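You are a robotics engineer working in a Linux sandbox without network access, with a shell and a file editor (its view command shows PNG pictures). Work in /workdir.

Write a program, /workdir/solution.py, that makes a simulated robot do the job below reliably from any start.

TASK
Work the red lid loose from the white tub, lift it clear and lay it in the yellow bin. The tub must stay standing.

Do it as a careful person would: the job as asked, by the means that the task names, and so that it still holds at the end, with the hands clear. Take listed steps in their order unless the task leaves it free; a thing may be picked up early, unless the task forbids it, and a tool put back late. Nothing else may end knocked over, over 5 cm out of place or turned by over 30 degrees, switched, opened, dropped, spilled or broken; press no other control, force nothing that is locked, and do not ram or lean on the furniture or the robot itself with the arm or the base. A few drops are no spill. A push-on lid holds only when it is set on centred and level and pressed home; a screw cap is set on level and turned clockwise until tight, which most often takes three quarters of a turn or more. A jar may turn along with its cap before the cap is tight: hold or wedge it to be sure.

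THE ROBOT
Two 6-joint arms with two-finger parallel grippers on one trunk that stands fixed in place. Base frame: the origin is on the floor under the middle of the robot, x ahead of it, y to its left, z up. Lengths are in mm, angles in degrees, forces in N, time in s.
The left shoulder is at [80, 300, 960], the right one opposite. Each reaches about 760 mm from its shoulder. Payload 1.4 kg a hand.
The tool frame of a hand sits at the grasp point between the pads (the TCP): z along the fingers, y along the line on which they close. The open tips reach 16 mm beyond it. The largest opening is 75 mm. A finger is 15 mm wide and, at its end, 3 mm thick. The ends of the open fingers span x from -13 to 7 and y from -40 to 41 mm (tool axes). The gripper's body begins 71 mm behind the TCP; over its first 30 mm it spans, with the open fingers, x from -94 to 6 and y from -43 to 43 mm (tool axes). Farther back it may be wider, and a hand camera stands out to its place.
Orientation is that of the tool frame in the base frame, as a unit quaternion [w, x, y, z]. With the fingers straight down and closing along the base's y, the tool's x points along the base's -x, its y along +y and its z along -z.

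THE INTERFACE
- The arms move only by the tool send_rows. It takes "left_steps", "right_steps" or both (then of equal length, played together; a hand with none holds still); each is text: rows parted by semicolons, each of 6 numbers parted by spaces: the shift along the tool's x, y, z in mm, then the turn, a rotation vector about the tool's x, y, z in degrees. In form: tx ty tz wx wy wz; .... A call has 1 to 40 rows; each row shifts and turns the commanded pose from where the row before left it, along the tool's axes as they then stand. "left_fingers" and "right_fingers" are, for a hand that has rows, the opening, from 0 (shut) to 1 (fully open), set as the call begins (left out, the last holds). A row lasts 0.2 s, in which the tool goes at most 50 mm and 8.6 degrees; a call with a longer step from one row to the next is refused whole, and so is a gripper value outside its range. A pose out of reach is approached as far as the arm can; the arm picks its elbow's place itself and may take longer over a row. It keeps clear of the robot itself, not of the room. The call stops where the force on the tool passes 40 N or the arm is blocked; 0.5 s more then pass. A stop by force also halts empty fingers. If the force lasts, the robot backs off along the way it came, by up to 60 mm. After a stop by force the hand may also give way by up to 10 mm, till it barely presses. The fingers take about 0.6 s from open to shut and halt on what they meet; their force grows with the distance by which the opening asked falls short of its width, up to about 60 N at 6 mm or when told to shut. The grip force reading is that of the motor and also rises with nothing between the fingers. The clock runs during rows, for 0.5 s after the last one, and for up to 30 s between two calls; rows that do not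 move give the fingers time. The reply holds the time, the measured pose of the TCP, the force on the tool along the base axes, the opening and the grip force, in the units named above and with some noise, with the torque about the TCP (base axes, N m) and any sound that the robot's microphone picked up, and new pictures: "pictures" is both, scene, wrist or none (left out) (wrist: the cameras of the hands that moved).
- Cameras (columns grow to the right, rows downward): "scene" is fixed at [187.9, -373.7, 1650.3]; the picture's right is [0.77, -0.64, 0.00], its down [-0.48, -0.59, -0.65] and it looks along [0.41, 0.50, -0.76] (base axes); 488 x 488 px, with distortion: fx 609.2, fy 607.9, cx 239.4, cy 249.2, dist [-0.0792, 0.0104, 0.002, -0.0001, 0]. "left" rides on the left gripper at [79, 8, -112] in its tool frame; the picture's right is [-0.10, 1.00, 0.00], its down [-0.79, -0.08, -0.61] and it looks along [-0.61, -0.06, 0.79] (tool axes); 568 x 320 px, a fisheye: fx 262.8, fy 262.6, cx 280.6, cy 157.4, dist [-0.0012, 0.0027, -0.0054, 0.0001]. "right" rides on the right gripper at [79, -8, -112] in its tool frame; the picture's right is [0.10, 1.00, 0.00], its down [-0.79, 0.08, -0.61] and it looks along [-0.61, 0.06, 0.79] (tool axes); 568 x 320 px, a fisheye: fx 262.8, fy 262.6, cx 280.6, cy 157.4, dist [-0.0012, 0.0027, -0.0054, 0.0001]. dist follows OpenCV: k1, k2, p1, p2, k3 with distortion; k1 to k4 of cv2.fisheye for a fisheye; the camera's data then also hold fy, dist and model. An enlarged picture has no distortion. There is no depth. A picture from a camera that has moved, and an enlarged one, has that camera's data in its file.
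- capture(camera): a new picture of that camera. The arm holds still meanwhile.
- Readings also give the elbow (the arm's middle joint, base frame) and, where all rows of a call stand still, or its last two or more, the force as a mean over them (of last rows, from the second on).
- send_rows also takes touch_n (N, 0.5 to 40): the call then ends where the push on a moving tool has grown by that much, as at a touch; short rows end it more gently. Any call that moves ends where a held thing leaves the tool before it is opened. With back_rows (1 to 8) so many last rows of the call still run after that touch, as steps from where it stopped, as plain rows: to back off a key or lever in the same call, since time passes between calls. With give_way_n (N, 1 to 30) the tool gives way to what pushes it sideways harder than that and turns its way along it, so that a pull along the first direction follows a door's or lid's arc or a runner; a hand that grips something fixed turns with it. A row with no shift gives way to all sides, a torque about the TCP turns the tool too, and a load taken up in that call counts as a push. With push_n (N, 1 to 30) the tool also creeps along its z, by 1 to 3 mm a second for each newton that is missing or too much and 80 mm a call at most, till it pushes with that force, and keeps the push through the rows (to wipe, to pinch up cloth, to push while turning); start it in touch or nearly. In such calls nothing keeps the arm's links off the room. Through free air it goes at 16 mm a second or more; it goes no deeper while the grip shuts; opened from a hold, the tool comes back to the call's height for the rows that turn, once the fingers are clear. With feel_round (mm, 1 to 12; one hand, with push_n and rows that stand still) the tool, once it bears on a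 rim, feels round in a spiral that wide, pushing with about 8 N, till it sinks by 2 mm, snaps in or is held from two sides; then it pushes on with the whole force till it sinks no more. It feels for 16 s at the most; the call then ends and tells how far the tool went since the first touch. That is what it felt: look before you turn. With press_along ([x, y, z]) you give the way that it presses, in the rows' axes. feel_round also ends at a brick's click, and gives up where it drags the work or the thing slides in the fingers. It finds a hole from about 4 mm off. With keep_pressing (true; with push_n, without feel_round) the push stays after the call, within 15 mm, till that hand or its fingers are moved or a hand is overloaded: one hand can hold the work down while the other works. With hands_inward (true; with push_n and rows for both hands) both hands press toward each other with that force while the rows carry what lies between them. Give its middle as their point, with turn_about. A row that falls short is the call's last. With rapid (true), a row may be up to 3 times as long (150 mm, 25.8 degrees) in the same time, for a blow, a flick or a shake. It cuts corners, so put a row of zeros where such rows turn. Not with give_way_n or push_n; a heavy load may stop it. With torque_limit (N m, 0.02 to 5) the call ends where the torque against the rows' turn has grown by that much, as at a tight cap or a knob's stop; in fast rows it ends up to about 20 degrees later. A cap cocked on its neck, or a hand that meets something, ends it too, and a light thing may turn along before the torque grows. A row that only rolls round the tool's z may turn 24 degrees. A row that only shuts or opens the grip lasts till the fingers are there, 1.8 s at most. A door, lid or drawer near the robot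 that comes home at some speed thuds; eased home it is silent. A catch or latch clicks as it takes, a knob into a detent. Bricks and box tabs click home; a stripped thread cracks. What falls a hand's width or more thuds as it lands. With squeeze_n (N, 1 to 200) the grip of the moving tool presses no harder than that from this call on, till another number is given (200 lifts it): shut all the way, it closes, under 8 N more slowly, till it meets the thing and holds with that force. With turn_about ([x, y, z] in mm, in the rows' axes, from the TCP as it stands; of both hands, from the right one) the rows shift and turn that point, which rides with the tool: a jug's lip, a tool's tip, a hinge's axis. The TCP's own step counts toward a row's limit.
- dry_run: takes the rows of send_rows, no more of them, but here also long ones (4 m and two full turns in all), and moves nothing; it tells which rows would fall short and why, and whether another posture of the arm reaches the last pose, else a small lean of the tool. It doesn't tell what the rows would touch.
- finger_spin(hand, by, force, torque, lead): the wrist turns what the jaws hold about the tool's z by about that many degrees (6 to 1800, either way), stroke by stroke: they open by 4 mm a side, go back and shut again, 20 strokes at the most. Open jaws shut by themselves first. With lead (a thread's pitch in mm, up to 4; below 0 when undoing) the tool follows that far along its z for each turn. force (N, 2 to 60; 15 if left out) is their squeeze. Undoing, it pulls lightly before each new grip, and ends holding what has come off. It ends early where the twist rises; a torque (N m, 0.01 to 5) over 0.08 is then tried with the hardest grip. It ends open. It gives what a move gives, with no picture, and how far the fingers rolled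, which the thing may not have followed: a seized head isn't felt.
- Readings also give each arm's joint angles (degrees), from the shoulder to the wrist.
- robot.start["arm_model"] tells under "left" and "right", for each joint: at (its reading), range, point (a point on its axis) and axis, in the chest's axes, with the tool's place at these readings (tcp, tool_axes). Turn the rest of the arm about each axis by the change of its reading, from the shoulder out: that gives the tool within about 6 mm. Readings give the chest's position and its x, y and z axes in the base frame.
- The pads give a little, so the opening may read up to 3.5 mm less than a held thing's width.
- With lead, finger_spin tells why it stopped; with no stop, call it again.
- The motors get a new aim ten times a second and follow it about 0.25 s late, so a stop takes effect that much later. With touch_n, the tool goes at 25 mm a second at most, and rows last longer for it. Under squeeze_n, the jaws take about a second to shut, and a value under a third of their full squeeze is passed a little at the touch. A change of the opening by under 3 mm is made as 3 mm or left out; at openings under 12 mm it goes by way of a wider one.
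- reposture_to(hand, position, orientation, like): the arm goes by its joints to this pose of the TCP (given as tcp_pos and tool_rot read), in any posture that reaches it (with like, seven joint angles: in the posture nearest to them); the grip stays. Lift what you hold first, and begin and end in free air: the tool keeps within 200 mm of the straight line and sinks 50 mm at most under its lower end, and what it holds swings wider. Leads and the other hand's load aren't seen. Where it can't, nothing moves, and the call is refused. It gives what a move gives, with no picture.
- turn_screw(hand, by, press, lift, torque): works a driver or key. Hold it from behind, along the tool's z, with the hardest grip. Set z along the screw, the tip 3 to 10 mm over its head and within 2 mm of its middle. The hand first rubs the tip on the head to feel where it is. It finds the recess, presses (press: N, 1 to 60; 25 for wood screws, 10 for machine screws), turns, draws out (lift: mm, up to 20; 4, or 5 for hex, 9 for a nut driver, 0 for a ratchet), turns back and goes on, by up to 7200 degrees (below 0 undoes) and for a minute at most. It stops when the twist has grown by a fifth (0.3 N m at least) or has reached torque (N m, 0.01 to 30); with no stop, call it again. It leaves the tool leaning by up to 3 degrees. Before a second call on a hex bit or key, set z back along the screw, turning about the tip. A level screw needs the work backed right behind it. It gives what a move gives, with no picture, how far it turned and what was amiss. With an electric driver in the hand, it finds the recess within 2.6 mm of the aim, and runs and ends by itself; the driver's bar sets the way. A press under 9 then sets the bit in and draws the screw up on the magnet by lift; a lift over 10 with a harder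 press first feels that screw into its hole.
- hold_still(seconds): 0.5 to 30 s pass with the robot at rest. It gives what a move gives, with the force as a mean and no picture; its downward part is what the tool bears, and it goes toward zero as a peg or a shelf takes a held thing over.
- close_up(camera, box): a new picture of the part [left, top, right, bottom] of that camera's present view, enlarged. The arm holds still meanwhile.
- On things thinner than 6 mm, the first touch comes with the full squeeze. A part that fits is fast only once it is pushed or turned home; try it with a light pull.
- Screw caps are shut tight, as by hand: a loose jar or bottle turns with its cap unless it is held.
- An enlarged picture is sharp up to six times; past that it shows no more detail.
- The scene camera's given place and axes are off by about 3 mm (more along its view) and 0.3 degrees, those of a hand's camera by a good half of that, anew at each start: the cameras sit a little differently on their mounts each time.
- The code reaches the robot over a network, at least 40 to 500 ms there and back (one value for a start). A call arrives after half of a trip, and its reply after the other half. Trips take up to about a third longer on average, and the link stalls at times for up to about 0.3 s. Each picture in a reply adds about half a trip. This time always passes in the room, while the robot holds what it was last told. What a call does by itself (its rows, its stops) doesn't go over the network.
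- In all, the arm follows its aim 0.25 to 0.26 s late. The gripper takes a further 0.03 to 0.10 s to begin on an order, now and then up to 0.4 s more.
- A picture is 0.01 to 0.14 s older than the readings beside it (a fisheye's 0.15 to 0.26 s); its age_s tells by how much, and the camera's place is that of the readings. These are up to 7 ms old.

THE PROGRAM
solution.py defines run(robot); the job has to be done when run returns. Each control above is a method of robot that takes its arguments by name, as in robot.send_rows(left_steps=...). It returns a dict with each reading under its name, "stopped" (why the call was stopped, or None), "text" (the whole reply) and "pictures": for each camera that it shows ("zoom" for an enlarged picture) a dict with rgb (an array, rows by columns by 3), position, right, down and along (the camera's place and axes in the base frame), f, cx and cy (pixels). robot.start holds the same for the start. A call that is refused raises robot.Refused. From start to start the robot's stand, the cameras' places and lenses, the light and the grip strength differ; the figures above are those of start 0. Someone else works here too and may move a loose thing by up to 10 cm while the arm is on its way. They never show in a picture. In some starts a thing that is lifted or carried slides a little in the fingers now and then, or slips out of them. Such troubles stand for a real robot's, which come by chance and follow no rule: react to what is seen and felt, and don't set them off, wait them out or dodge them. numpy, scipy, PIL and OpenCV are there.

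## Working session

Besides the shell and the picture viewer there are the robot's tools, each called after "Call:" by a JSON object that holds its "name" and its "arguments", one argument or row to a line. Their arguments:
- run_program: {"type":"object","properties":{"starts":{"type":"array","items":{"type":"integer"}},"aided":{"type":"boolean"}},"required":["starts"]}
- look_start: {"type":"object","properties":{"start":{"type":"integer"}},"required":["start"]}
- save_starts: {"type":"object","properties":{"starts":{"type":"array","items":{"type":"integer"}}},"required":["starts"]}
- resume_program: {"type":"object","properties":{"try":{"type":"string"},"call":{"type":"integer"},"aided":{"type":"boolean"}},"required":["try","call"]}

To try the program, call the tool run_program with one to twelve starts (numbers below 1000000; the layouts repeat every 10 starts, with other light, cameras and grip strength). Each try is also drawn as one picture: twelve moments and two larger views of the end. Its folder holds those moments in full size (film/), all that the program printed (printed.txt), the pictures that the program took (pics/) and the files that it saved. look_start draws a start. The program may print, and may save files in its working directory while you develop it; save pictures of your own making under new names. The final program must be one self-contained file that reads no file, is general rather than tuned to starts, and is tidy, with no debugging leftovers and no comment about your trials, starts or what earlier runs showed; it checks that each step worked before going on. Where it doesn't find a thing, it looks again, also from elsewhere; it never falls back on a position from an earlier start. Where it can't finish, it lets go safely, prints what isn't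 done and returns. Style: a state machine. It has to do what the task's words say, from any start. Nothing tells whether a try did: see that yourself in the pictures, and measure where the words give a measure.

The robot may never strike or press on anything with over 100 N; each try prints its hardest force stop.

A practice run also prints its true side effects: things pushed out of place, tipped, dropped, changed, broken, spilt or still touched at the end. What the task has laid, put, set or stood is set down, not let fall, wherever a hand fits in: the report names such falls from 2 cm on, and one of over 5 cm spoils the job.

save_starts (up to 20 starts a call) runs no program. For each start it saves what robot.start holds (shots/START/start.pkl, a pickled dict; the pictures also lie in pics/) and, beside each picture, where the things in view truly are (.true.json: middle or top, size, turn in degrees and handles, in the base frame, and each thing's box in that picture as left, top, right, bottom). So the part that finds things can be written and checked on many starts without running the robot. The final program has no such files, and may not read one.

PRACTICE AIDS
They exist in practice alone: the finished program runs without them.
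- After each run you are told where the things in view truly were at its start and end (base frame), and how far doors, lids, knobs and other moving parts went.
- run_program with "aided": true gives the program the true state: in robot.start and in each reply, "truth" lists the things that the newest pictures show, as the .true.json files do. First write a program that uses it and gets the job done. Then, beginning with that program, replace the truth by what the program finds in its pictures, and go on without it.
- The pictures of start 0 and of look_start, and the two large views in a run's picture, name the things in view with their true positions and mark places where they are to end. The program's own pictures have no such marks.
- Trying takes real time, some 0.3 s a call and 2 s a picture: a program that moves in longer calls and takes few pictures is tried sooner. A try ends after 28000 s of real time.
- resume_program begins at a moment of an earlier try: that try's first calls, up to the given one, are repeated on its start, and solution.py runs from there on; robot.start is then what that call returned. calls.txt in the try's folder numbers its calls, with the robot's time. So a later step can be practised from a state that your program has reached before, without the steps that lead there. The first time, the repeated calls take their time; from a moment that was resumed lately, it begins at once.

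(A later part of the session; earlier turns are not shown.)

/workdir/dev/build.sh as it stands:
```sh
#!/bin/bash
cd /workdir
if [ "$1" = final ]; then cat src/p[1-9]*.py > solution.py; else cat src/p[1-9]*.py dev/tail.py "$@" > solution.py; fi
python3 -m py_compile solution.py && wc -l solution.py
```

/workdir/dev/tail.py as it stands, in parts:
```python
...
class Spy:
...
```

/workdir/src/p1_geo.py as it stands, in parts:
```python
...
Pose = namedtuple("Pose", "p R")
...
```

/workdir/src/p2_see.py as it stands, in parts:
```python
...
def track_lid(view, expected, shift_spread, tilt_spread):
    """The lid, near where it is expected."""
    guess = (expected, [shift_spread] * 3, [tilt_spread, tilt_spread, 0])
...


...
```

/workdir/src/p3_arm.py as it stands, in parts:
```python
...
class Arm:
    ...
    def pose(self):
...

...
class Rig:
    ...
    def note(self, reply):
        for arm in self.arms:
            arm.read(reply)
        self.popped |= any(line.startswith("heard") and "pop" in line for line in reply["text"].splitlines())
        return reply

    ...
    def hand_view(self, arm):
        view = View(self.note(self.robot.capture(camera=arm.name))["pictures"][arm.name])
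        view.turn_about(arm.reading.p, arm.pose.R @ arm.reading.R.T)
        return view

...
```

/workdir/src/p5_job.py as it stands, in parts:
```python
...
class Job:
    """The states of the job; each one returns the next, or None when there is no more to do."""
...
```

Call:
{"name": "run_program", "arguments": {
  "starts": [0],
  "aided": true
}}

```text
start 0: the program crashed; ended at 86 s after 60 calls; force stops 0; side effects: stock tub is still touched; stock tub/cap is still touched; picture: runs/011_start0/film.png
truly, at the start (base frame, mm): stock tub middle [600.0, 100.0, 850.0], turned 90.0 degrees; dispatch bin middle [640.0, -170.0, 840.0], turned 90.0 degrees; stock tub lid middle [600.0, 100.0, 898.0], turned 90.0 degrees; cut lining piece middle [659.0, 411.0, 800.0], its own corners [[805.0, 264.0, 800.0], [786.0, 564.0, 800.0], [523.0, 554.0, 800.0], [541.0, 254.0, 800.0]], 100% lying open; top thread cupboard drawer middle [621.0, 350.0, 630.0], slid to 0.0 (shut 0.0, open 308.0); impulse sealer cord middle [698.0, -552.0, 895.0]
truly, at the end (base frame, mm): stock tub middle [594.0, 107.0, 852.0], turned 91.0 degrees; stock tub lid middle [594.0, 108.0, 899.0], turned 91.0 degrees; dispatch bin middle [640.0, -170.0, 840.0], turned 90.0 degrees; cut lining piece middle [659.0, 411.0, 800.0], its own corners [[805.0, 264.0, 800.0], [786.0, 564.0, 800.0], [523.0, 554.0, 800.0], [541.0, 254.0, 800.0]], 100% lying open; top thread cupboard drawer middle [621.0, 350.0, 630.0], slid to 0.0 (shut 0.0, open 308.0)
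truly, parts that move: top thread cupboard drawer slides from 0 (shut) to 308 (open) mm: 0 at the start, 0 to 0 on the way, 0 at the end
w0.0 g46
[55] 74s creep<pry_loose l p[590.  190.7 880.5] a[-55.2  -0.1  75.3] e[1.8 1.2 3.9] F[ 1.4 -0.4  2. ] w0.0 g46
[56] 75s creep<pry_loose l p[589.3 186.7 879.7] a[-54.9  -0.1  75.3] e[2.1 2.2 4.7] F[0.  0.6 1.1] w0.0 g46
[57] 76s creep<pry_loose l p[589.4 186.5 879.3] a[-54.7  -0.2  75.3] e[2.4 3.  5. ] F[0.8 1.5 2.3] w0.0 g46
[58] 79s brace<pry_loose l p[586.2 183.3 875.3] a[-55.2   0.4  74.4] e[14.4 29.9 -2.2] F[ 0.6  5.2 -1.1] w0.0 g46
[58] 79s brace<pry_loose r p[571.6  27.8 906. ] a[ 51.1  -0.2 -90.4] e[ 17.2 -24.7   8.2] F[ 0.3 -4.9  0.9] w9.9 g60
           T  tub [596 105 851] t1 y91 lid [597 105 899] t1 y91 bin [ 640 -170  840] t0 y90
[59] 82s brace<pry_loose l p[584.8 179.3 872.4] a[-55.8   0.8  73.5] e[42.2 67.9 -2.9] F[ 2.3 13.1  0. ] w0.0 g46
[59] 82s brace<pry_loose r p[568.6  31.6 906.1] a[ 52.3  -0.2 -90.4] e[ 45.3 -57.6  19.6] F[ -2.1 -13.8   1.9] w9.9 g60
           T  tub [594 106 851] t1 y92 lid [595 106 899] t1 y92 bin [ 640 -170  840] t0 y90
[60] 86s brace<pry_loose l p[588.5 185.6 863.9] a[-52.8   2.1  72.5] e[ 84.7 115.4  -9.1] F[-0.7  1.1  0.9] w0.0 g46
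[60] 86s brace<pry_loose r p[570.3  29.  908.1] a[ 50.4  -0.6 -90.9] e[ 87.3 -97.1  33.9] F[-1.2 -1.8  0.3] w9.9 g60
     STOP stopped in row 13 (left hand): the arm was blocked (hand on something outside); the commanded pose is now the measured one
           T  tub [595 107 853] t1 y91 lid [595 108 901] t1 y91 bin [ 640 -170  840] t0 y90
Traceback (most recent call last):
  File "solution.py", line 783, in run
    _run(Spy(robot))
    ~~~~^^^^^^^^^^^^
  File "solution.py", line 724, in run
    state = state()
  File "solution.py", line 658, in pry_loose
    rig.brace(rests, {left: -across * force * share, right: (across * force - UP * 4) * share})
    ~~~~~~~~~^^^^^^^^^^^^^^^^^^^^^^^^^^^^^^^^^^^^^^^^^^^^^^^^^^^^^^^^^^^^^^^^^^^^^^^^^^^^^^^^^^
  File "solution.py", line 415, in brace
    self.send(commands, step=5, swing=1.8, wait=1)
    ~~~~~~~~~^^^^^^^^^^^^^^^^^^^^^^^^^^^^^^^^^^^^^
  File "solution.py", line 391, in send
    raise Trouble(f"a move ended early ({reply['stopped'] or 'out of reach'})")
<run_path>.Trouble: a move ended early (stopped in row 13 (left hand): the arm was blocked (hand on something outside); the commanded pose is now the measured one)
```

```bash
cd /workdir; sed -n '52,125p' runs/011_start0/printed.txt | cut -c1-170; cat runs/011_start0/calls.txt | sed -n '25,50p' | cut -c1-150
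```

```text
[30] 36s creep<pry_loose l p[594.1 185.3 879.8] a[-55.   -0.1  75.2] e[0.8 1.4 4.1] F[2.4 1.6 1.1] w0.0 g46
[31] 38s brace<pry_loose l p[592.3 182.9 877. ] a[-55.5   0.4  74.7] e[12.8 25.6 -1.5] F[ 0.9  4.  -1.6] w0.0 g46
[31] 38s brace<pry_loose r p[573.9  26.5 904.7] a[ 50.5   0.  -90.2] e[ 14.3 -21.3   9. ] F[-0.7 -3.7  1. ] w9.9 g60
           T  tub [600 104 850] t0 y90 lid [600 104 898] t0 y90 bin [ 640 -170  840] t0 y90
[32] 41s brace<pry_loose l p[590.5 179.6 874.9] a[-56.    0.6  73.7] e[34.6 58.6 -1.8] F[1.7 9.9 1. ] w0.0 g46
[32] 41s brace<pry_loose r p[571.7  29.6 904.6] a[ 51.2   0.2 -90.2] e[ 37.9 -49.6  21.1] F[ -0.5 -11.6   2.1] w9.9 g60
           T  tub [599 105 850] t0 y90 lid [599 105 898] t0 y90 bin [ 640 -170  840] t0 y90
[33] 44s brace<pry_loose l p[589.1 175.9 873.4] a[-56.6   0.7  73.5] e[64.3 91.7 -1.6] F[ 1.1 17.5  1. ] w0.0 g46
[33] 44s brace<pry_loose r p[569.3  33.3 904.5] a[ 51.9   0.  -90.3] e[ 68.5 -78.1  34.4] F[ -1.7 -15.9   3. ] w9.9 g60
           T  tub [598 105 850] t0 y91 lid [598 105 898] t0 y91 bin [ 640 -170  840] t0 y90
[34] 45s grip<pry_loose l p[589.6 176.9 873.7] a[-56.5   0.6  73.8] e[64.8 92.7 -1.3] F[ 1.  17.1  0. ] w11.8 g0
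[35] 46s grip<pry_loose l p[589.4 177.  871.9] a[-56.5   1.   73.6] e[64.6 92.8 -3.1] F[ 2.8 16.5 -0.9] w15.8 g0
[36] 48s grip<pry_loose l p[589.4 177.2 871.9] a[-56.5   1.   73.6] e[64.6 93.  -3.1] F[ 3.2 16.8 -1.6] w19.5 g0
           T  tub [598 105 850] t0 y91 lid [598 106 898] t0 y91 bin [ 640 -170  840] t0 y90
[37] 49s grip<pry_loose l p[589.5 177.4 871.9] a[-56.5   1.   73.8] e[64.7 93.2 -3.1] F[ 3.  17.1 -0.8] w23.4 g0
[38] 50s grip<pry_loose l p[589.7 177.4 872.2] a[-56.5   0.9  74.2] e[64.9 93.2 -2.8] F[ 2.8 17.6 -0.7] w28.2 g0
[39] 51s grip<pry_loose l p[589.3 177.6 871.4] a[-56.4   0.8  74.1] e[64.5 93.4 -3.6] F[ 2.9 17.8 -0.1] w31.9 g0
           T  tub [597 106 851] t1 y91 lid [598 106 898] t1 y91 bin [ 640 -170  840] t0 y90
[40] 52s grip<pry_loose l p[589.3 177.5 869.3] a[-56.5   1.3  73.9] e[64.5 93.3 -5.7] F[ 3.8 18.2 -1.6] w35.9 g0
           T  tub [597 106 851] t1 y91 lid [597 106 899] t1 y91 bin [ 640 -170  840] t0 y90
[41] 54s grip<pry_loose l p[588.8 177.7 867.7] a[-56.3   1.4  73.8] e[64.  93.5 -7.3] F[ 5.2 17.3 -1.2] w39.8 g0
           T  tub [596 106 851] t1 y91 lid [597 106 899] t1 y91 bin [ 640 -170  840] t0 y90
[42] 60s pry_loose l p[591.7 187.2 871.6] a[-54.8   0.8  74. ] e[-2.4  1.9 -8.2] F[-0.9 -0.2 -1.7] w39.8 g0
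[42] 60s pry_loose r p[573.5  24.  906.1] a[ 50.5  -0.2 -90.4] e[-2.5  0.2  1.6] F[-0.8 -1.6 -0.3] w9.9 g60
           T  tub [596 105 851] t1 y91 lid [596 105 899] t1 y91 bin [ 640 -170  840] t0 y90
[43] 61s move<pry_loose l p[591.5 207.4 871.7] a[-54.8   0.8  74. ] e[-3.6 -0.5 -7.6] F[-0.4 -0.9 -1.4] w39.9 g0
           T  tub [595 105 851] t1 y91 lid [596 105 899] t1 y91 bin [ 640 -170  840] t0 y90
[44] 63s move<pry_loose l p[544.1 216.7 937.8] a[-54.8   4.1  89.5] e[ 1.  -2.1 -3.6] F[ 3.   0.1 -3.3] w0.0 g46
[45] 64s move<pry_loose l p[543.6 210.5 945.2] a[-55.    3.8  89.9] e[ 0.8 -0.  -2.4] F[ 2.  -0.2 -2.8] w0.0 g46
[46] capture {'camera': 'left'} hand_view<sight_lid
         find_lid [593.1 107.7 903.9] rot[-0.7  0.4  0. ] cost 9.4 mis 0.40 seen 0.99
[47] capture {'camera': 'left'} hand_view<tub_foot
[48] 66s creep<pry_loose l p[558.3 210.4 926.9] a[-54.8   3.2  85.7] e[-0.5  0.5  0.1] F[ 0.4  1.6 -0.5] w0.0 g46
[49] 68s creep<pry_loose l p[574.3 209.8 903.9] a[-54.9   1.5  80.1] e[-2.   0.9  0.3] F[-2.8  0.7  3. ] w0.0 g46
           T  tub [596 105 851] t1 y91 lid [596 105 899] t1 y91 bin [ 640 -170  840] t0 y90
[50] 69s creep<pry_loose l p[591.3 209.  884.3] a[-55.   -0.2  75.5] e[-2.5  1.2  1.8] F[-4.3  0.6  6.1] w0.0 g46
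[51] capture {'camera': 'left'} hand_view<follow_lid
         track_lid [591.7 107.2 899. ] rot[-0.1  0.3  0. ] cost 40.8 mis 0.30 seen 0.22
[52] 70s creep<pry_loose l p[591.3 204.6 883.5] a[-55.4  -0.2  75.5] e[-2.   1.5  2.1] F[-0.1  1.3  0.7] w0.0 g46
[53] 72s creep<pry_loose l p[591.7 198.7 882. ] a[-55.   -0.1  75.4] e[-0.7  0.5  1.9] F[ 0.1  0.9 -0.7] w0.0 g46
[54] 73s creep<pry_loose l p[591.9 195.4 882.6] a[-55.   -0.2  75.5] e[1.3 0.9 3.4] F[0.5 0.7 2.1] w0.0 g46
[55] 74s creep<pry_loose l p[590.  190.7 880.5] a[-55.2  -0.1  75.3] e[1.8 1.2 3.9] F[ 1.4 -0.4  2. ] w0.0 g46
[56] 75s creep<pry_loose l p[589.3 186.7 879.7] a[-54.9  -0.1  75.3] e[2.1 2.2 4.7] F[0.  0.6 1.1] w0.0 g46
[57] 76s creep<pry_loose l p[589.4 186.5 879.3] a[-54.7  -0.2  75.3] e[2.4 3.  5. ] F[0.8 1.5 2.3] w0.0 g46
[58] 79s brace<pry_loose l p[586.2 183.3 875.3] a[-55.2   0.4  74.4] e[14.4 29.9 -2.2] F[ 0.6  5.2 -1.1] w0.0 g46
[58] 79s brace<pry_loose r p[571.6  27.8 906. ] a[ 51.1  -0.2 -90.4] e[ 17.2 -24.7   8.2] F[ 0.3 -4.9  0.9] w9.9 g60
           T  tub [596 105 851] t1 y91 lid [597 105 899] t1 y91 bin [ 640 -170  840] t0 y90
[59] 82s brace<pry_loose l p[584.8 179.3 872.4] a[-55.8   0.8  73.5] e[42.2 67.9 -2.9] F[ 2.3 13.1  0. ] w0.0 g46
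[59] 82s brace<pry_loose r p[568.6  31.6 906.1] a[ 52.3  -0.2 -90.4] e[ 45.3 -57.6  19.6] F[ -2.1 -13.8   1.9] w9.9 g60
           T  tub [594 106 851] t1 y92 lid [595 106 899] t1 y92 bin [ 640 -170  840] t0 y90
[60] 86s brace<pry_loose l p[588.5 185.6 863.9] a[-52.8   2.1  72.5] e[ 84.7 115.4  -9.1] F[-0.7  1.1  0.9] w0.0 g46
[60] 86s brace<pry_loose r p[570.3  29.  908.1] a[ 50.4  -0.6 -90.9] e[ 87.3 -97.1  33.9] F[-1.2 -1.8  0.3] w9.9 g60
     STOP stopped in row 13 (left hand): the arm was blocked (hand on something outside); the commanded pose is now the measured one
           T  tub [595 107 853] t1 y91 lid [595 108 901] t1 y91 bin [ 640 -170  840] t0 y90
Traceback (most recent call last):
  File "solution.py", line 783, in run
    _run(Spy(robot))
    ~~~~^^^^^^^^^^^^
  File "solution.py", line 724, in run
    state = state()
  File "solution.py", line 658, in pry_loose
    rig.brace(rests, {left: -across * force * share, right: (across * force - UP * 4) * share})
    ~~~~~~~~~^^^^^^^^^^^^^^^^^^^^^^^^^^^^^^^^^^^^^^^^^^^^^^^^^^^^^^^^^^^^^^^^^^^^^^^^^^^^^^^^^^
  File "solution.py", line 415, in brace
    self.send(commands, step=5, swing=1.8, wait=1)
    ~~~~~~~~~^^^^^^^^^^^^^^^^^^^^^^^^^^^^^^^^^^^^^
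  File "solution.py", line 391, in send
    raise Trouble(f"a move ended early ({reply['stopped'] or 'out of reach'})")
<run_path>.Trouble: a move ended early (stopped in row 13 (left hand): the arm was blocked (hand on something outside); the commanded pose is now the measured one)
25 30.2 s send_rows
26 30.6 s capture
27 31.9 s send_rows
28 33.2 s send_rows
29 34.4 s send_rows
30 35.6 s send_rows
31 38.0 s send_rows
32 40.8 s send_rows
33 43.8 s send_rows
34 45.1 s send_rows
35 46.5 s send_rows
36 47.7 s send_rows
37 48.9 s send_rows
38 50.1 s send_rows
39 51.3 s send_rows
40 52.5 s send_rows
41 53.7 s send_rows
42 59.5 s send_rows
43 60.9 s send_rows
44 63.1 s send_rows
45 64.3 s send_rows
46 64.6 s capture
47 65.1 s capture
48 66.4 s send_rows
49 67.7 s send_rows
50 68.9 s send_rows
```

View /workdir/runs/011_start0/film.png

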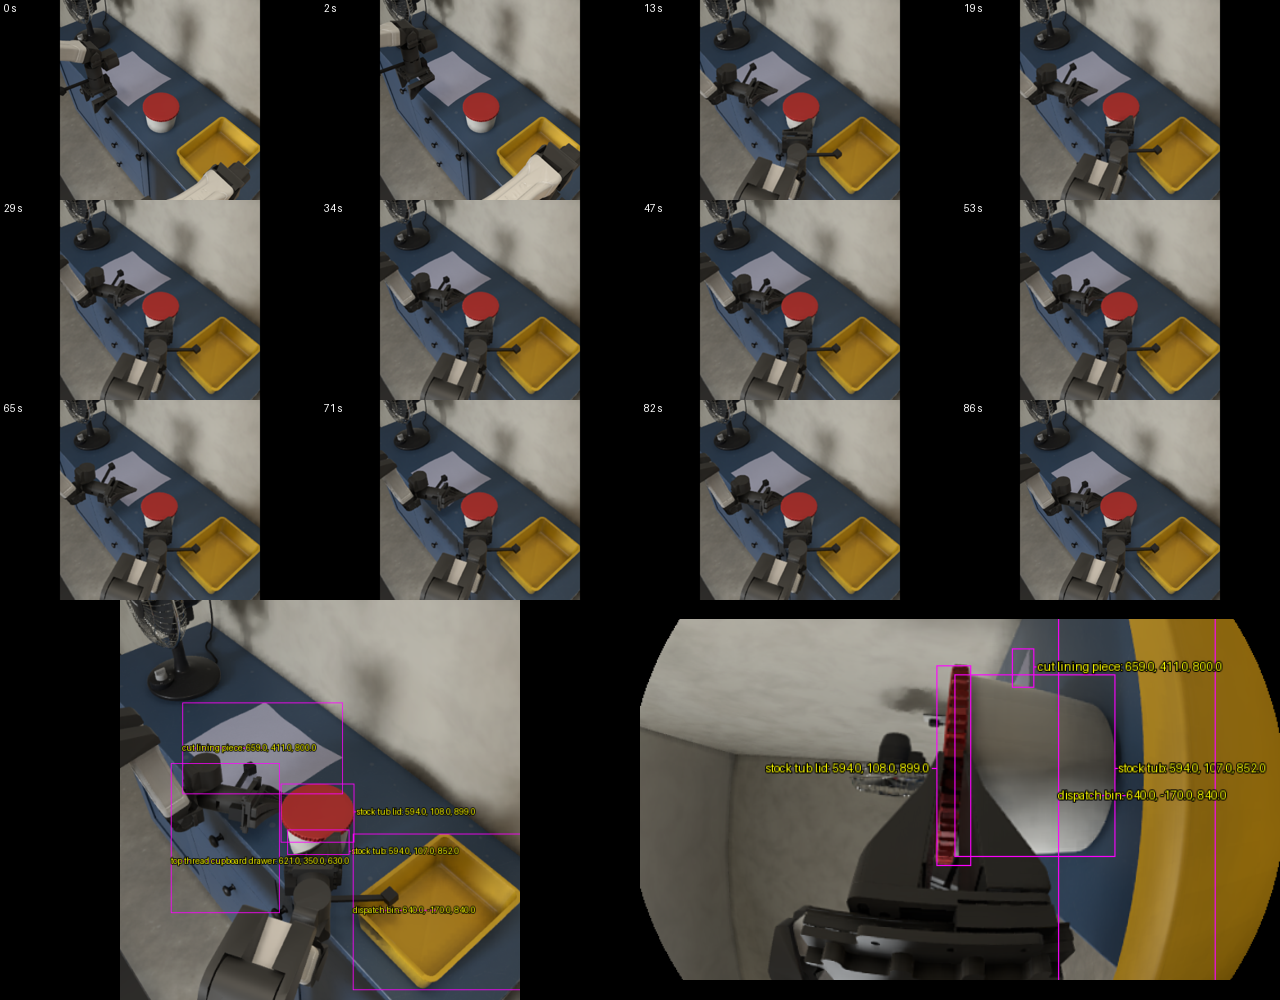

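```bash
cd /workdir; cat > dev/x1.py <<'EOF'
def run(robot):
    r=Spy(robot); job=Job(r); rig=job.rig; L=job.left
    Z='0 0 0 0 0 0; 0 0 0 0 0 0'
    for w in (0,12,20,28,36):
        if w: rig.note(r.send_rows(left_steps=Z,left_fingers=w/75))
        v=rig.hand_view(L); f=track_lid(v,Pose(np.array([597,105,899.]),np.eye(3)),5,3)
        if f: print('   lid in tool',L.pose.R.T@(f.p-L.pose.p),'up',np.round(L.pose.R.T@f.R[:,2],3).tolist())
        r.close_up(camera='left',box=[210,60,350,200])
    r.close_up(camera='scene',box=[160,200,280,320])
EOF
dev/build.sh dev/x1.py
```

```text
792 solution.py
```

Call:
{"name": "resume_program", "arguments": {
  "try": "runs/011_start0",
  "call": 33,
  "aided": true
}}

```text
start 0: the program ran to its end; ended at 54 s after 15 calls; force stops 0; side effects: stock tub is still touched; stock tub/cap is still touched; picture: runs/012_start0/film.png
truly, at the start (base frame, mm): stock tub middle [600.0, 100.0, 850.0], turned 90.0 degrees; dispatch bin middle [640.0, -170.0, 840.0], turned 90.0 degrees; stock tub lid middle [600.0, 100.0, 898.0], turned 90.0 degrees; cut lining piece middle [659.0, 411.0, 800.0], its own corners [[805.0, 264.0, 800.0], [786.0, 564.0, 800.0], [523.0, 554.0, 800.0], [541.0, 254.0, 800.0]], 100% lying open; top thread cupboard drawer middle [621.0, 350.0, 630.0], slid to 0.0 (shut 0.0, open 308.0); impulse sealer cord middle [698.0, -552.0, 895.0]
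truly, at the end (base frame, mm): stock tub middle [597.0, 106.0, 851.0], turned 91.0 degrees; stock tub lid middle [597.0, 106.0, 898.0], turned 91.0 degrees; dispatch bin middle [640.0, -170.0, 840.0], turned 90.0 degrees; cut lining piece middle [659.0, 411.0, 800.0], its own corners [[805.0, 264.0, 800.0], [786.0, 564.0, 800.0], [523.0, 554.0, 800.0], [541.0, 254.0, 800.0]], 100% lying open; top thread cupboard drawer middle [621.0, 350.0, 630.0], slid to 0.0 (shut 0.0, open 308.0)
truly, parts that move: top thread cupboard drawer slides from 0 (shut) to 308 (open) mm: 0 at the start, 0 to 0 on the way, 0 at the end
           T  tub [598 105 850] t0 y91 lid [598 105 898] t0 y91 bin [ 640 -170  840] t0 y90
[1] capture {'camera': 'left'} hand_view<_run_code
         track_lid [588.2 100.5 896. ] rot[2.1 0.1 0. ] cost 31.6 mis 0.41 seen 0.23
   lid in tool [-47.3   9.4  62.3] up [-0.336, 0.942, 0.011]
[2] close_up {'camera': 'left', 'box': [210, 60, 350, 200]} _run_code<_run_module_as_main
[3] 46s _run_code<_run_module_as_main l p[589.7 176.7 873.8] a[-56.9   1.1  71.6] e[0.7 0.8 0.5] F[ 3.1 17.   0.6] w11.8 g0
[4] capture {'camera': 'left'} hand_view<_run_code
         track_lid [587.1 101.5 897.9] rot[0.7 0.7 0. ] cost 34.2 mis 0.24 seen 0.18
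   lid in tool [-49.   10.4  61. ] up [-0.311, 0.95, -0.003]
[5] close_up {'camera': 'left', 'box': [210, 60, 350, 200]} _run_code<_run_module_as_main
[6] 48s _run_code<_run_module_as_main l p[589.4 177.  871.8] a[-56.8   1.5  71.6] e[ 0.4  1.1 -1.5] F[ 3.1 17.9 -0.5] w19.6 g0
           T  tub [598 105 850] t0 y91 lid [598 106 898] t0 y91 bin [ 640 -170  840] t0 y90
[7] capture {'camera': 'left'} hand_view<_run_code
         track_lid [587.3 101.5 898.1] rot[0.3 0.7 0. ] cost 31.5 mis 0.26 seen 0.17
   lid in tool [-49.8  12.9  61.3] up [-0.309, 0.951, -0.016]
[8] close_up {'camera': 'left', 'box': [210, 60, 350, 200]} _run_code<_run_module_as_main
[9] 51s _run_code<_run_module_as_main l p[589.5 177.5 871.9] a[-56.8   1.5  71.7] e[ 0.5  1.6 -1.4] F[ 3.5 18.  -0.1] w27.4 g0
           T  tub [598 106 850] t0 y91 lid [598 106 898] t0 y91 bin [ 640 -170  840] t0 y90
[10] capture {'camera': 'left'} hand_view<_run_code
         track_lid [586.8 101.6 898.3] rot[0.3 0.8 0. ] cost 41.1 mis 0.33 seen 0.14
   lid in tool [-50.4  12.9  61.3] up [-0.305, 0.952, -0.014]
[11] close_up {'camera': 'left', 'box': [210, 60, 350, 200]} _run_code<_run_module_as_main
[12] 53s _run_code<_run_module_as_main l p[589.5 177.5 869.8] a[-56.8   1.7  72. ] e[ 0.5  1.6 -3.5] F[ 3.  17.  -1.5] w35.4 g0
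           T  tub [597 106 851] t1 y91 lid [597 106 898] t1 y91 bin [ 640 -170  840] t0 y90
[13] capture {'camera': 'left'} hand_view<_run_code
         track_lid None
[14] close_up {'camera': 'left', 'box': [210, 60, 350, 200]} _run_code<_run_module_as_main
[15] close_up {'camera': 'scene', 'box': [160, 200, 280, 320]} _run_code<_run_module_as_main
```

```bash
cd /workdir; ls; ls src dev runs; cat dev/build.sh; cat src/p1_geo.py src/p3_arm.py
```

```text
__pycache__
dev
pics
runs
shots
solution.py
src
start0
view
dev:
build.sh
col.py
e1.py
e2.py
e3.py
e4.py
e5.py
e6.py
geo.py
kin.py
lib.py
mont.py
stiff.py
t1.py
t2.py
t3.py
t4.py
t5.py
t6.py
tail.py
tv.py
x1.py

runs:
002_start0
003_start0
004_start0
005_start0
006_start0
007_start0
008_start0
010_start0
011_start0
012_start0

src:
p1_geo.py
p2_see.py
p3_arm.py
p4_plan.py
p5_job.py
#!/bin/bash
cd /workdir
if [ "$1" = final ]; then cat src/p[1-9]*.py > solution.py; else cat src/p[1-9]*.py dev/tail.py "$@" > solution.py; fi
python3 -m py_compile solution.py && wc -l solution.py
"""Pries the red lid off the white tub and lays it in the yellow bin.

One hand pinches the lid's rim.  The other presses its lower fingertip against
the far side of the tub and opens, so that its upper finger levers the rim up.
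Lengths are in mm, angles in degrees, forces in N.
"""
import itertools
from collections import namedtuple

import cv2
import numpy as np
from scipy.optimize import least_squares
from scipy.spatial.transform import Rotation

LID_RADIUS, LID_THICKNESS = 71.0, 10.3
TUB_TOP_RADIUS, TUB_FOOT_RADIUS, TUB_HEIGHT = 64.5, 57.0, 100.0
LID_HEIGHT = 97.5                    # of the seated lid's middle above the table
BIN_LENGTH, BIN_WIDTH, BIN_HEIGHT, BIN_FLOOR = 250.0, 190.0, 80.0, 3.5
FULL_OPENING = 75.0
UP = np.array([0.0, 0.0, 1.0])


# ---------------------------------------------------------------- geometry

Pose = namedtuple("Pose", "p R")


def norm(v):
    return float(np.linalg.norm(v))


def unit(v):
    return v / np.linalg.norm(v, axis=-1, keepdims=True)


def bearing(angle):
    """The level unit vector at this angle from the base's x axis."""
    return np.array([np.cos(np.radians(angle)), np.sin(np.radians(angle)), 0.0])


def turn(vector):
    """The rotation matrix of a rotation vector in degrees."""
    return Rotation.from_rotvec(vector, degrees=True).as_matrix()


def turn_vector(matrix):
    return Rotation.from_matrix(matrix).as_rotvec(degrees=True)


def hand_axes(heading, pitch, roll):
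    """Tool axes for fingers that point along a heading, pitched downward."""
    z = bearing(heading) * np.cos(np.radians(pitch)) - UP * np.sin(np.radians(pitch))
    y = bearing(heading + 90)
    return np.column_stack([np.cross(y, z), y, z]) @ turn([0, 0, roll])


def hand_angles(axes):
    """Heading, pitch and roll of these tool axes."""
    z = axes[:, 2]
    pitch = np.degrees(np.arcsin(np.clip(-z[2], -1, 1)))
    heading = np.degrees(np.arctan2(z[1], z[0])) if pitch < 85 else 0.0
    rest = hand_axes(heading, pitch, 0).T @ axes
    return np.array([heading, pitch, np.degrees(np.arctan2(rest[1, 0], rest[0, 0]))])


def ring(radius, height, count=72):
    angles = np.linspace(0, 2 * np.pi, count, endpoint=False)
    return np.column_stack([radius * np.cos(angles), radius * np.sin(angles), np.full(count, height)])


def rounded_ring(length, width, radius, height):
    points = ring(radius, height, 32) @ turn([0, 0, 5.625]).T
    points[:, :2] += np.sign(points[:, :2]) * (np.array([length, width]) / 2 - radius)
    return points


# ------------------------------------------------------------------ motion

JOINTS = [0, 1, 3, 4, 5, 6]          # the third entry of the readings is no joint
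STIFFNESS = np.array([80.0, 80.0, 80.0, 10.0, 10.0, 10.0])    # N m per radian


class Trouble(Exception):
    """A step did not work out; the hands let go and the job is taken up afresh."""


def path(start, end, count):
    """Poses along a straight line, with heading, pitch and roll changing evenly."""
    first, last = hand_angles(start.R), hand_angles(end.R)
    shares = np.arange(1, count) / count
    return [Pose(start.p + s * (end.p - start.p), hand_axes(*(first + s * (last - first))))
            for s in shares] + [end]


def rows_text(poses):
    rows = [np.r_[a.R.T @ (b.p - a.p), turn_vector(a.R.T @ b.R)] for a, b in zip(poses, poses[1:])]
    return "; ".join(" ".join(f"{value:.3f}" for value in row) for row in rows)


class Arm:
    """One arm: its kinematics, its readings and the pose it was last told."""

    def __init__(self, name, start):
        model = start["arm_model"][name]
        chest, chest_axes = np.array(start["chest position"]), np.array(start["chest axes"])
        self.name = name
        self.side = 1 if name == "left" else -1
        self.zero = np.array(model["at"])[JOINTS]
        self.low, self.high = np.array(model["range"])[JOINTS].T
        self.pivots = chest + np.array(model["point"])[JOINTS] @ chest_axes
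        self.axles = unit(np.array(model["axis"])[JOINTS] @ chest_axes)
        self.tool = Pose(chest + np.array(model["tcp"]) @ chest_axes,
                         Rotation.from_matrix((np.array(model["tool_axes"]) @ chest_axes).T).as_matrix())
        self.skew = np.eye(3)        # the axes that are read, in the hand's true axes
        self.read(start)
        self.command = self.reading

    def read(self, reply):
        if self.name + "_tcp_pos" in reply:
            w, x, y, z = reply[self.name + "_tool_rot"]
            self.reading = Pose(np.array(reply[self.name + "_tcp_pos"], float),
                                Rotation.from_quat([x, y, z, w]).as_matrix())
            self.joints = np.array(reply[self.name + "_joint angles"], float)[JOINTS]
            self.width = reply[self.name + "_width"]

    @property
    def pose(self):
        return Pose(self.reading.p, self.reading.R @ self.skew.T)

    def forward(self, joints):
        """The tool's pose and its Jacobian (m and radians) at these joint angles."""
        R, shift, axles, pivots = np.eye(3), np.zeros(3), [], []
        for axle, pivot, angle in zip(self.axles, self.pivots, np.radians(joints - self.zero)):
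            axles.append(R @ axle)
            pivots.append(R @ pivot + shift)
            R = R @ cv2.Rodrigues(axle * angle)[0]
            shift = pivots[-1] - R @ pivot
        p = R @ self.tool.p + shift
        return Pose(p, R @ self.tool.R), np.hstack([np.cross(axles, p - np.array(pivots)) / 1000, axles]).T

    def inverse(self, pose, joints):
        """The joint angles that come nearest to the pose from the given ones, and whether they reach it."""
        low, high = self.low + 1, self.high - 1
        for _ in range(30):
            at, jacobian = self.forward(joints)
            error = np.r_[(pose.p - at.p) / 1000, 0.1 * np.radians(turn_vector(pose.R @ at.R.T))]
            if norm(error) < 1e-4:
                return joints, True
            jacobian[3:] *= 0.1
            step = np.linalg.lstsq(jacobian, error, rcond=1e-3)[0]
            jacobian[:, ((joints <= low) & (step < 0)) | ((joints >= high) & (step > 0))] = 0
            step = np.degrees(np.linalg.solve(jacobian.T @ jacobian + 2e-5 * np.eye(6), jacobian.T @ error))
            joints = np.clip(joints + step * min(1, 20 / max(np.abs(step).max(), 1)), low, high)
        return joints, False

    def within_reach(self, poses):
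        """The poses, with each one that is out of reach replaced by the nearest that is not."""
        joints, reachable = self.joints, []
        for pose in poses:
            joints, reached = self.inverse(pose, joints)
            reachable.append(pose if reached else self.forward(joints)[0])
        return reachable

    def pushing(self, joints, force):
        """The joint command with which the soft arm pushes with this force at its fingertips."""
        at, jacobian = self.forward(joints)
        wrench = np.r_[force, np.cross(at.R[:, 2] * 0.016, force)]
        return joints + np.degrees(jacobian.T @ wrench / STIFFNESS)

    def aim(self, pose):
        """The command for a true pose."""
        return Pose(pose.p, pose.R @ self.skew)

    def aim_ahead(self, pose):
        """The same, led by as much as the arm now trails its command."""
        lead, twist = self.command.p - self.reading.p, turn_vector(self.command.R @ self.reading.R.T)
        return Pose(pose.p + lead * min(1, 25 / max(norm(lead), 1)),
                    turn(twist * min(1, 5 / max(norm(twist), 1))) @ pose.R @ self.skew)


class Rig:
    """The robot's calls, in terms of poses."""

    def __init__(self, robot):
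        self.robot = robot
        self.left, self.right = Arm("left", robot.start), Arm("right", robot.start)
        self.arms = (self.left, self.right)
        self.popped = False

    def note(self, reply):
        for arm in self.arms:
            arm.read(reply)
        self.popped |= any(line.startswith("heard") and "pop" in line for line in reply["text"].splitlines())
        return reply

    def send(self, commands, step=30.0, swing=6.0, wait=0, widths=None, **options):
        """Runs the arms to these commands, by at most step mm and swing degrees a row."""
        count = 1
        for arm, goal in commands.items():
            angles = norm(hand_angles(goal.R) - hand_angles(arm.command.R))
            count = max(count, int(np.ceil(max(norm(goal.p - arm.command.p) / step, angles / swing))))
        poses = {arm: arm.within_reach(path(arm.command, goal, count)) for arm, goal in commands.items()}
        poses = {arm: line + line[-1:] * wait for arm, line in poses.items()}
        options.update({arm.name + "_fingers": width / FULL_OPENING for arm, width in (widths or {}).items()})
        for first in range(0, count + wait, 40):
            for arm in commands:
                part = poses[arm][first:first + 40]
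                options[arm.name + "_steps"] = rows_text([arm.command] + part)
                arm.command = part[-1]
            reply = self.note(self.robot.send_rows(**options))
            if reply["stopped"] or "out of reach" in reply["text"]:
                for arm in commands:
                    arm.command = arm.reading
                raise Trouble(f"a move ended early ({reply['stopped'] or 'out of reach'})")

    def move(self, poses, **options):
        self.send({arm: arm.aim(pose) for arm, pose in poses.items()}, **options)

    def creep(self, arm, pose, stride=6.0, tolerance=1.2):
        """Goes to the pose in short moves, each making up for the lag of the one before."""
        start = arm.pose
        for waypoint in path(start, pose, max(1, int(np.ceil(norm(pose.p - start.p) / stride)))):
            self.send({arm: arm.aim_ahead(waypoint)}, step=max(4.0, stride / 2), swing=3)
        for _ in range(5):
            if norm(pose.p - arm.pose.p) < tolerance:
                break
            self.send({arm: arm.aim_ahead(pose)}, step=4, swing=3)

    def grip(self, arm, width, wait=3, **options):
        self.send({arm: arm.command}, widths={arm: width}, wait=wait, **options)

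    def brace(self, rests, forces):
        """Makes each arm push with its force from its rest (joint angles and pose)."""
        commands = {}
        for arm, (joints, rest) in rests.items():
            slack, taut = arm.forward(joints)[0], arm.forward(arm.pushing(joints, forces[arm]))[0]
            commands[arm] = Pose(rest.p + taut.p - slack.p, taut.R @ slack.R.T @ rest.R)
        self.send(commands, step=5, swing=1.8, wait=1)

    def hand_view(self, arm):
        view = View(self.note(self.robot.capture(camera=arm.name))["pictures"][arm.name])
        view.turn_about(arm.reading.p, arm.pose.R @ arm.reading.R.T)
        return view

    def scene_view(self):
        return View(self.note(self.robot.capture(camera="scene"))["pictures"]["scene"])
```

```bash
cd /workdir; cat src/p2_see.py
```

```text
# ------------------------------------------------------------------ vision

# A thing's coloured area takes in the hull of its core and stays within that of its whole.
Shape = namedtuple("Shape", "core whole")
Fit = namedtuple("Fit", "p R cost misfit seen")

LID_EDGES = np.vstack([ring(LID_RADIUS, -LID_THICKNESS / 2), ring(LID_RADIUS, LID_THICKNESS / 2)])
BIN_RIM = np.vstack([rounded_ring(BIN_LENGTH, BIN_WIDTH, 21, BIN_HEIGHT - drop) for drop in (0, 3)])
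LID_SHAPE = Shape(LID_EDGES, LID_EDGES)
BIN_SHAPE = Shape(BIN_RIM, np.vstack([BIN_RIM, rounded_ring(BIN_LENGTH - 20, BIN_WIDTH - 20, 14, 0)]))


class View:
    """A picture with its camera model and its red and yellow areas."""

    def __init__(self, picture):
        self.position = np.array(picture["position"], float)
        axes = np.array([picture["right"], picture["down"], picture["along"]], float)
        self.axes = Rotation.from_matrix(axes).as_matrix()
        self.f = float(picture["f"])
        self.matrix = np.array([[self.f, 0, picture["cx"]],
                                [0, picture.get("fy", self.f), picture["cy"]], [0, 0, 1]])
        self.fisheye = picture.get("model") == "fisheye"
        self.dist = np.array(picture.get("dist", np.zeros(5)), float)
        self.rgb = cv2.GaussianBlur(np.asarray(picture["rgb"], np.float32), (0, 0), 0.7)
        self.height, self.width = self.rgb.shape[:2]
        r, g, b = np.moveaxis(self.rgb, 2, 0)
        low = np.minimum(r, g)
        self.red = (r - np.maximum(g, b) > 0.33 * r + 4) & (g - b < 0.25 * (r - b)) & (r > 28)
        self.yellow = (low - b > 0.5 * low + 4) & (g - b > 0.45 * (r - b)) & (r > 0.95 * g) & (r > 35)

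    def turn_about(self, point, rotation):
        self.position = point + rotation @ (self.position - point)
        self.axes = self.axes @ rotation.T

    def rays(self, pixels):
        pixels = np.asarray(pixels, float).reshape(-1, 1, 2)
        flat = (cv2.fisheye if self.fisheye else cv2).undistortPoints(pixels, self.matrix, self.dist)
        return unit(np.column_stack([flat.reshape(-1, 2), np.ones(len(pixels))])) @ self.axes

    def pixels(self, points):
        local = (np.reshape(points, (-1, 3)) - self.position) @ self.axes.T
        local[:, 2] = np.maximum(local[:, 2], 1e-3)
        project = (cv2.fisheye if self.fisheye else cv2).projectPoints
        return project(local[None], np.zeros(3), np.zeros(3), self.matrix, self.dist)[0].reshape(-1, 2)

    def shows(self, pixels, margin=3):
        inside = np.all((pixels >= margin) & (pixels < [self.width - margin, self.height - margin]), axis=1)
        if self.fisheye:
            inside &= np.linalg.norm(pixels - self.matrix[:2, 2], axis=1) < self.width / 2 - 12
        return inside

    def area_of(self, points):
        """The mask of the picture that the hull of these points takes up."""
        mask = np.zeros((self.height, self.width), np.uint8)
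        corners = np.clip(self.pixels(points), -1e4, 1e4).round().astype(np.int32)
        cv2.fillConvexPoly(mask, cv2.convexHull(corners), 1)
        return mask > 0


def patches(mask, least=60):
    """The separate things in a colour mask, largest first; close pieces count as one."""
    clean = cv2.morphologyEx(mask.astype(np.uint8), cv2.MORPH_OPEN, np.ones((3, 3), np.uint8))
    count, labels, stats, _ = cv2.connectedComponentsWithStats(clean)
    areas = np.r_[0, stats[1:, cv2.CC_STAT_AREA]]
    clean = ((areas >= max(least, 0.03 * areas.max()))[labels]).astype(np.uint8)
    reach = 2 * int(0.15 * np.sqrt(areas.max())) + 1
    count, labels = cv2.connectedComponents(cv2.dilate(clean, np.ones((reach, reach), np.uint8)))
    found = [(labels == k) & (clean > 0) for k in range(1, count)]
    return sorted(found, key=np.count_nonzero, reverse=True)[:3]


def hull_distances(points, corners):
    """How far the points lie outside the convex hull of the corners (below 0: inside)."""
    hull = corners[cv2.convexHull(corners.astype(np.float32), returnPoints=False)[:, 0]]
    sides = np.roll(hull, -1, axis=0) - hull
    normals = unit(np.column_stack([sides[:, 1], -sides[:, 0]]))
    return np.max(points @ normals.T - np.sum(hull * normals, axis=1), axis=1)


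def hull_area(points):
    return max(1.0, cv2.contourArea(cv2.convexHull(points.astype(np.float32))))


class Outline:
    """The outer edge of a patch, in a plane that faces the camera."""

    def __init__(self, view, patch):
        self.view = view
        contours, _ = cv2.findContours(patch.astype(np.uint8), cv2.RETR_EXTERNAL, cv2.CHAIN_APPROX_NONE)
        pixels = np.vstack(contours).reshape(-1, 2)
        rays = view.rays(pixels)
        self.middle = unit(rays.mean(axis=0))
        across = unit(np.cross(view.axes[1], self.middle))
        self.basis = np.array([across, np.cross(self.middle, across), self.middle])
        edge = self.flatten(rays)
        self.area = hull_area(edge)
        self.span = float(np.max(np.linalg.norm(edge - edge.mean(axis=0), axis=1))) / view.f
        edge = edge[(hull_distances(edge, edge) > -2.5) & view.shows(pixels)]
        self.edge = edge[::max(1, len(edge) // 150)]

    def flatten(self, directions):
        local = directions @ self.basis.T
        return self.view.f * local[:, :2] / np.maximum(local[:, 2:], 0.2 * np.linalg.norm(local, axis=1)[:, None])

    def image_of(self, points, pose):
        return self.flatten(pose.p + points @ pose.R.T - self.view.position)

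    def errors(self, shape, pose):
        """By how many pixels each edge point lies outside the whole or inside the core."""
        whole, core = (hull_distances(self.edge, self.image_of(points, pose)) + 0.5
                       for points in (shape.whole, shape.core))
        return np.maximum(whole, 0) + np.minimum(core, 0)

    def fit(self, shape, guess, shift_spread, turn_spread):
        """The pose near the guess in which the shape has this outline.

        Parts of the outline may belong to something in front, so edge points
        inside the shape count for less than those outside it.
        """
        spread = np.r_[shift_spread, turn_spread].astype(float)
        weight = np.sqrt(40 / len(self.edge))

        def placed(x):
            return Pose(guess.p + x[:3] * spread[:3], turn(x[3:] * spread[3:]) @ guess.R)

        def residuals(x, scale):
            e = self.errors(shape, placed(x)) / scale
            cost = np.where(e < 0, np.log1p(e ** 2), 2 * (np.sqrt(1 + e ** 2) - 1))
            return np.r_[weight * np.sign(e) * np.sqrt(cost), x]

        x = np.zeros(6)
        for scale in (4.0, 1.0):
            result = least_squares(residuals, x, args=(scale,), xtol=1e-4, ftol=1e-4, max_nfev=40)
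            x = result.x
        pose = placed(x)
        return Fit(*pose, result.cost, float(np.percentile(np.abs(self.errors(shape, pose)), 35)),
                   self.area / hull_area(self.image_of(shape.whole, pose)))


def best_fit(view, mask, shape, guesses_for, least_seen):
    """The best believable fit of the shape to a patch of the mask; None if there is none, or two alike."""
    fits = []
    for patch in patches(mask):
        outline = Outline(view, patch)
        if len(outline.edge) >= 25:
            fits += [outline.fit(shape, *guess) for guess in guesses_for(outline)]
    fits = sorted((fit for fit in fits if fit.misfit < 1.0 and least_seen < fit.seen < 1.1), key=lambda fit: fit.cost)
    if not fits or any(norm(fit.p - fits[0].p) > 20 and fit.cost < 1.3 * fits[0].cost + 2 for fit in fits):
        return None
    return fits[0]


def find_lid(view, tilt_spread=1.0):
    """The lid, wherever it is in the picture."""
    def guesses(outline):
        middle = view.position + outline.middle * LID_RADIUS / outline.span
        return [(Pose(middle, np.eye(3)), [80] * 3, [tilt_spread, tilt_spread, 0])]
    return best_fit(view, view.red, LID_SHAPE, guesses, 0.55)


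def track_lid(view, expected, shift_spread, tilt_spread):
    """The lid, near where it is expected."""
    guess = (expected, [shift_spread] * 3, [tilt_spread, tilt_spread, 0])
    return best_fit(view, view.red, LID_SHAPE, lambda outline: [guess], 0.12)


def find_bin(view, table, tilt_spread=0.0):
    """The bin, standing on a table of this height, with its length pointing away from the robot."""
    def guesses(outline):
        middle = view.position + outline.middle * (table + 50 - view.position[2]) / min(outline.middle[2], -0.1)
        spreads = [100, 100, 2], [tilt_spread, tilt_spread, 60]
        return [(Pose(middle - UP * 50, turn([0, 0, yaw])), *spreads) for yaw in (0, 45, -45, 90)]
    fit = best_fit(view, view.yellow, BIN_SHAPE, guesses, 0.35)
    return fit._replace(R=fit.R @ turn([0, 0, 180])) if fit and fit.R[0, 0] < 0 else fit
```

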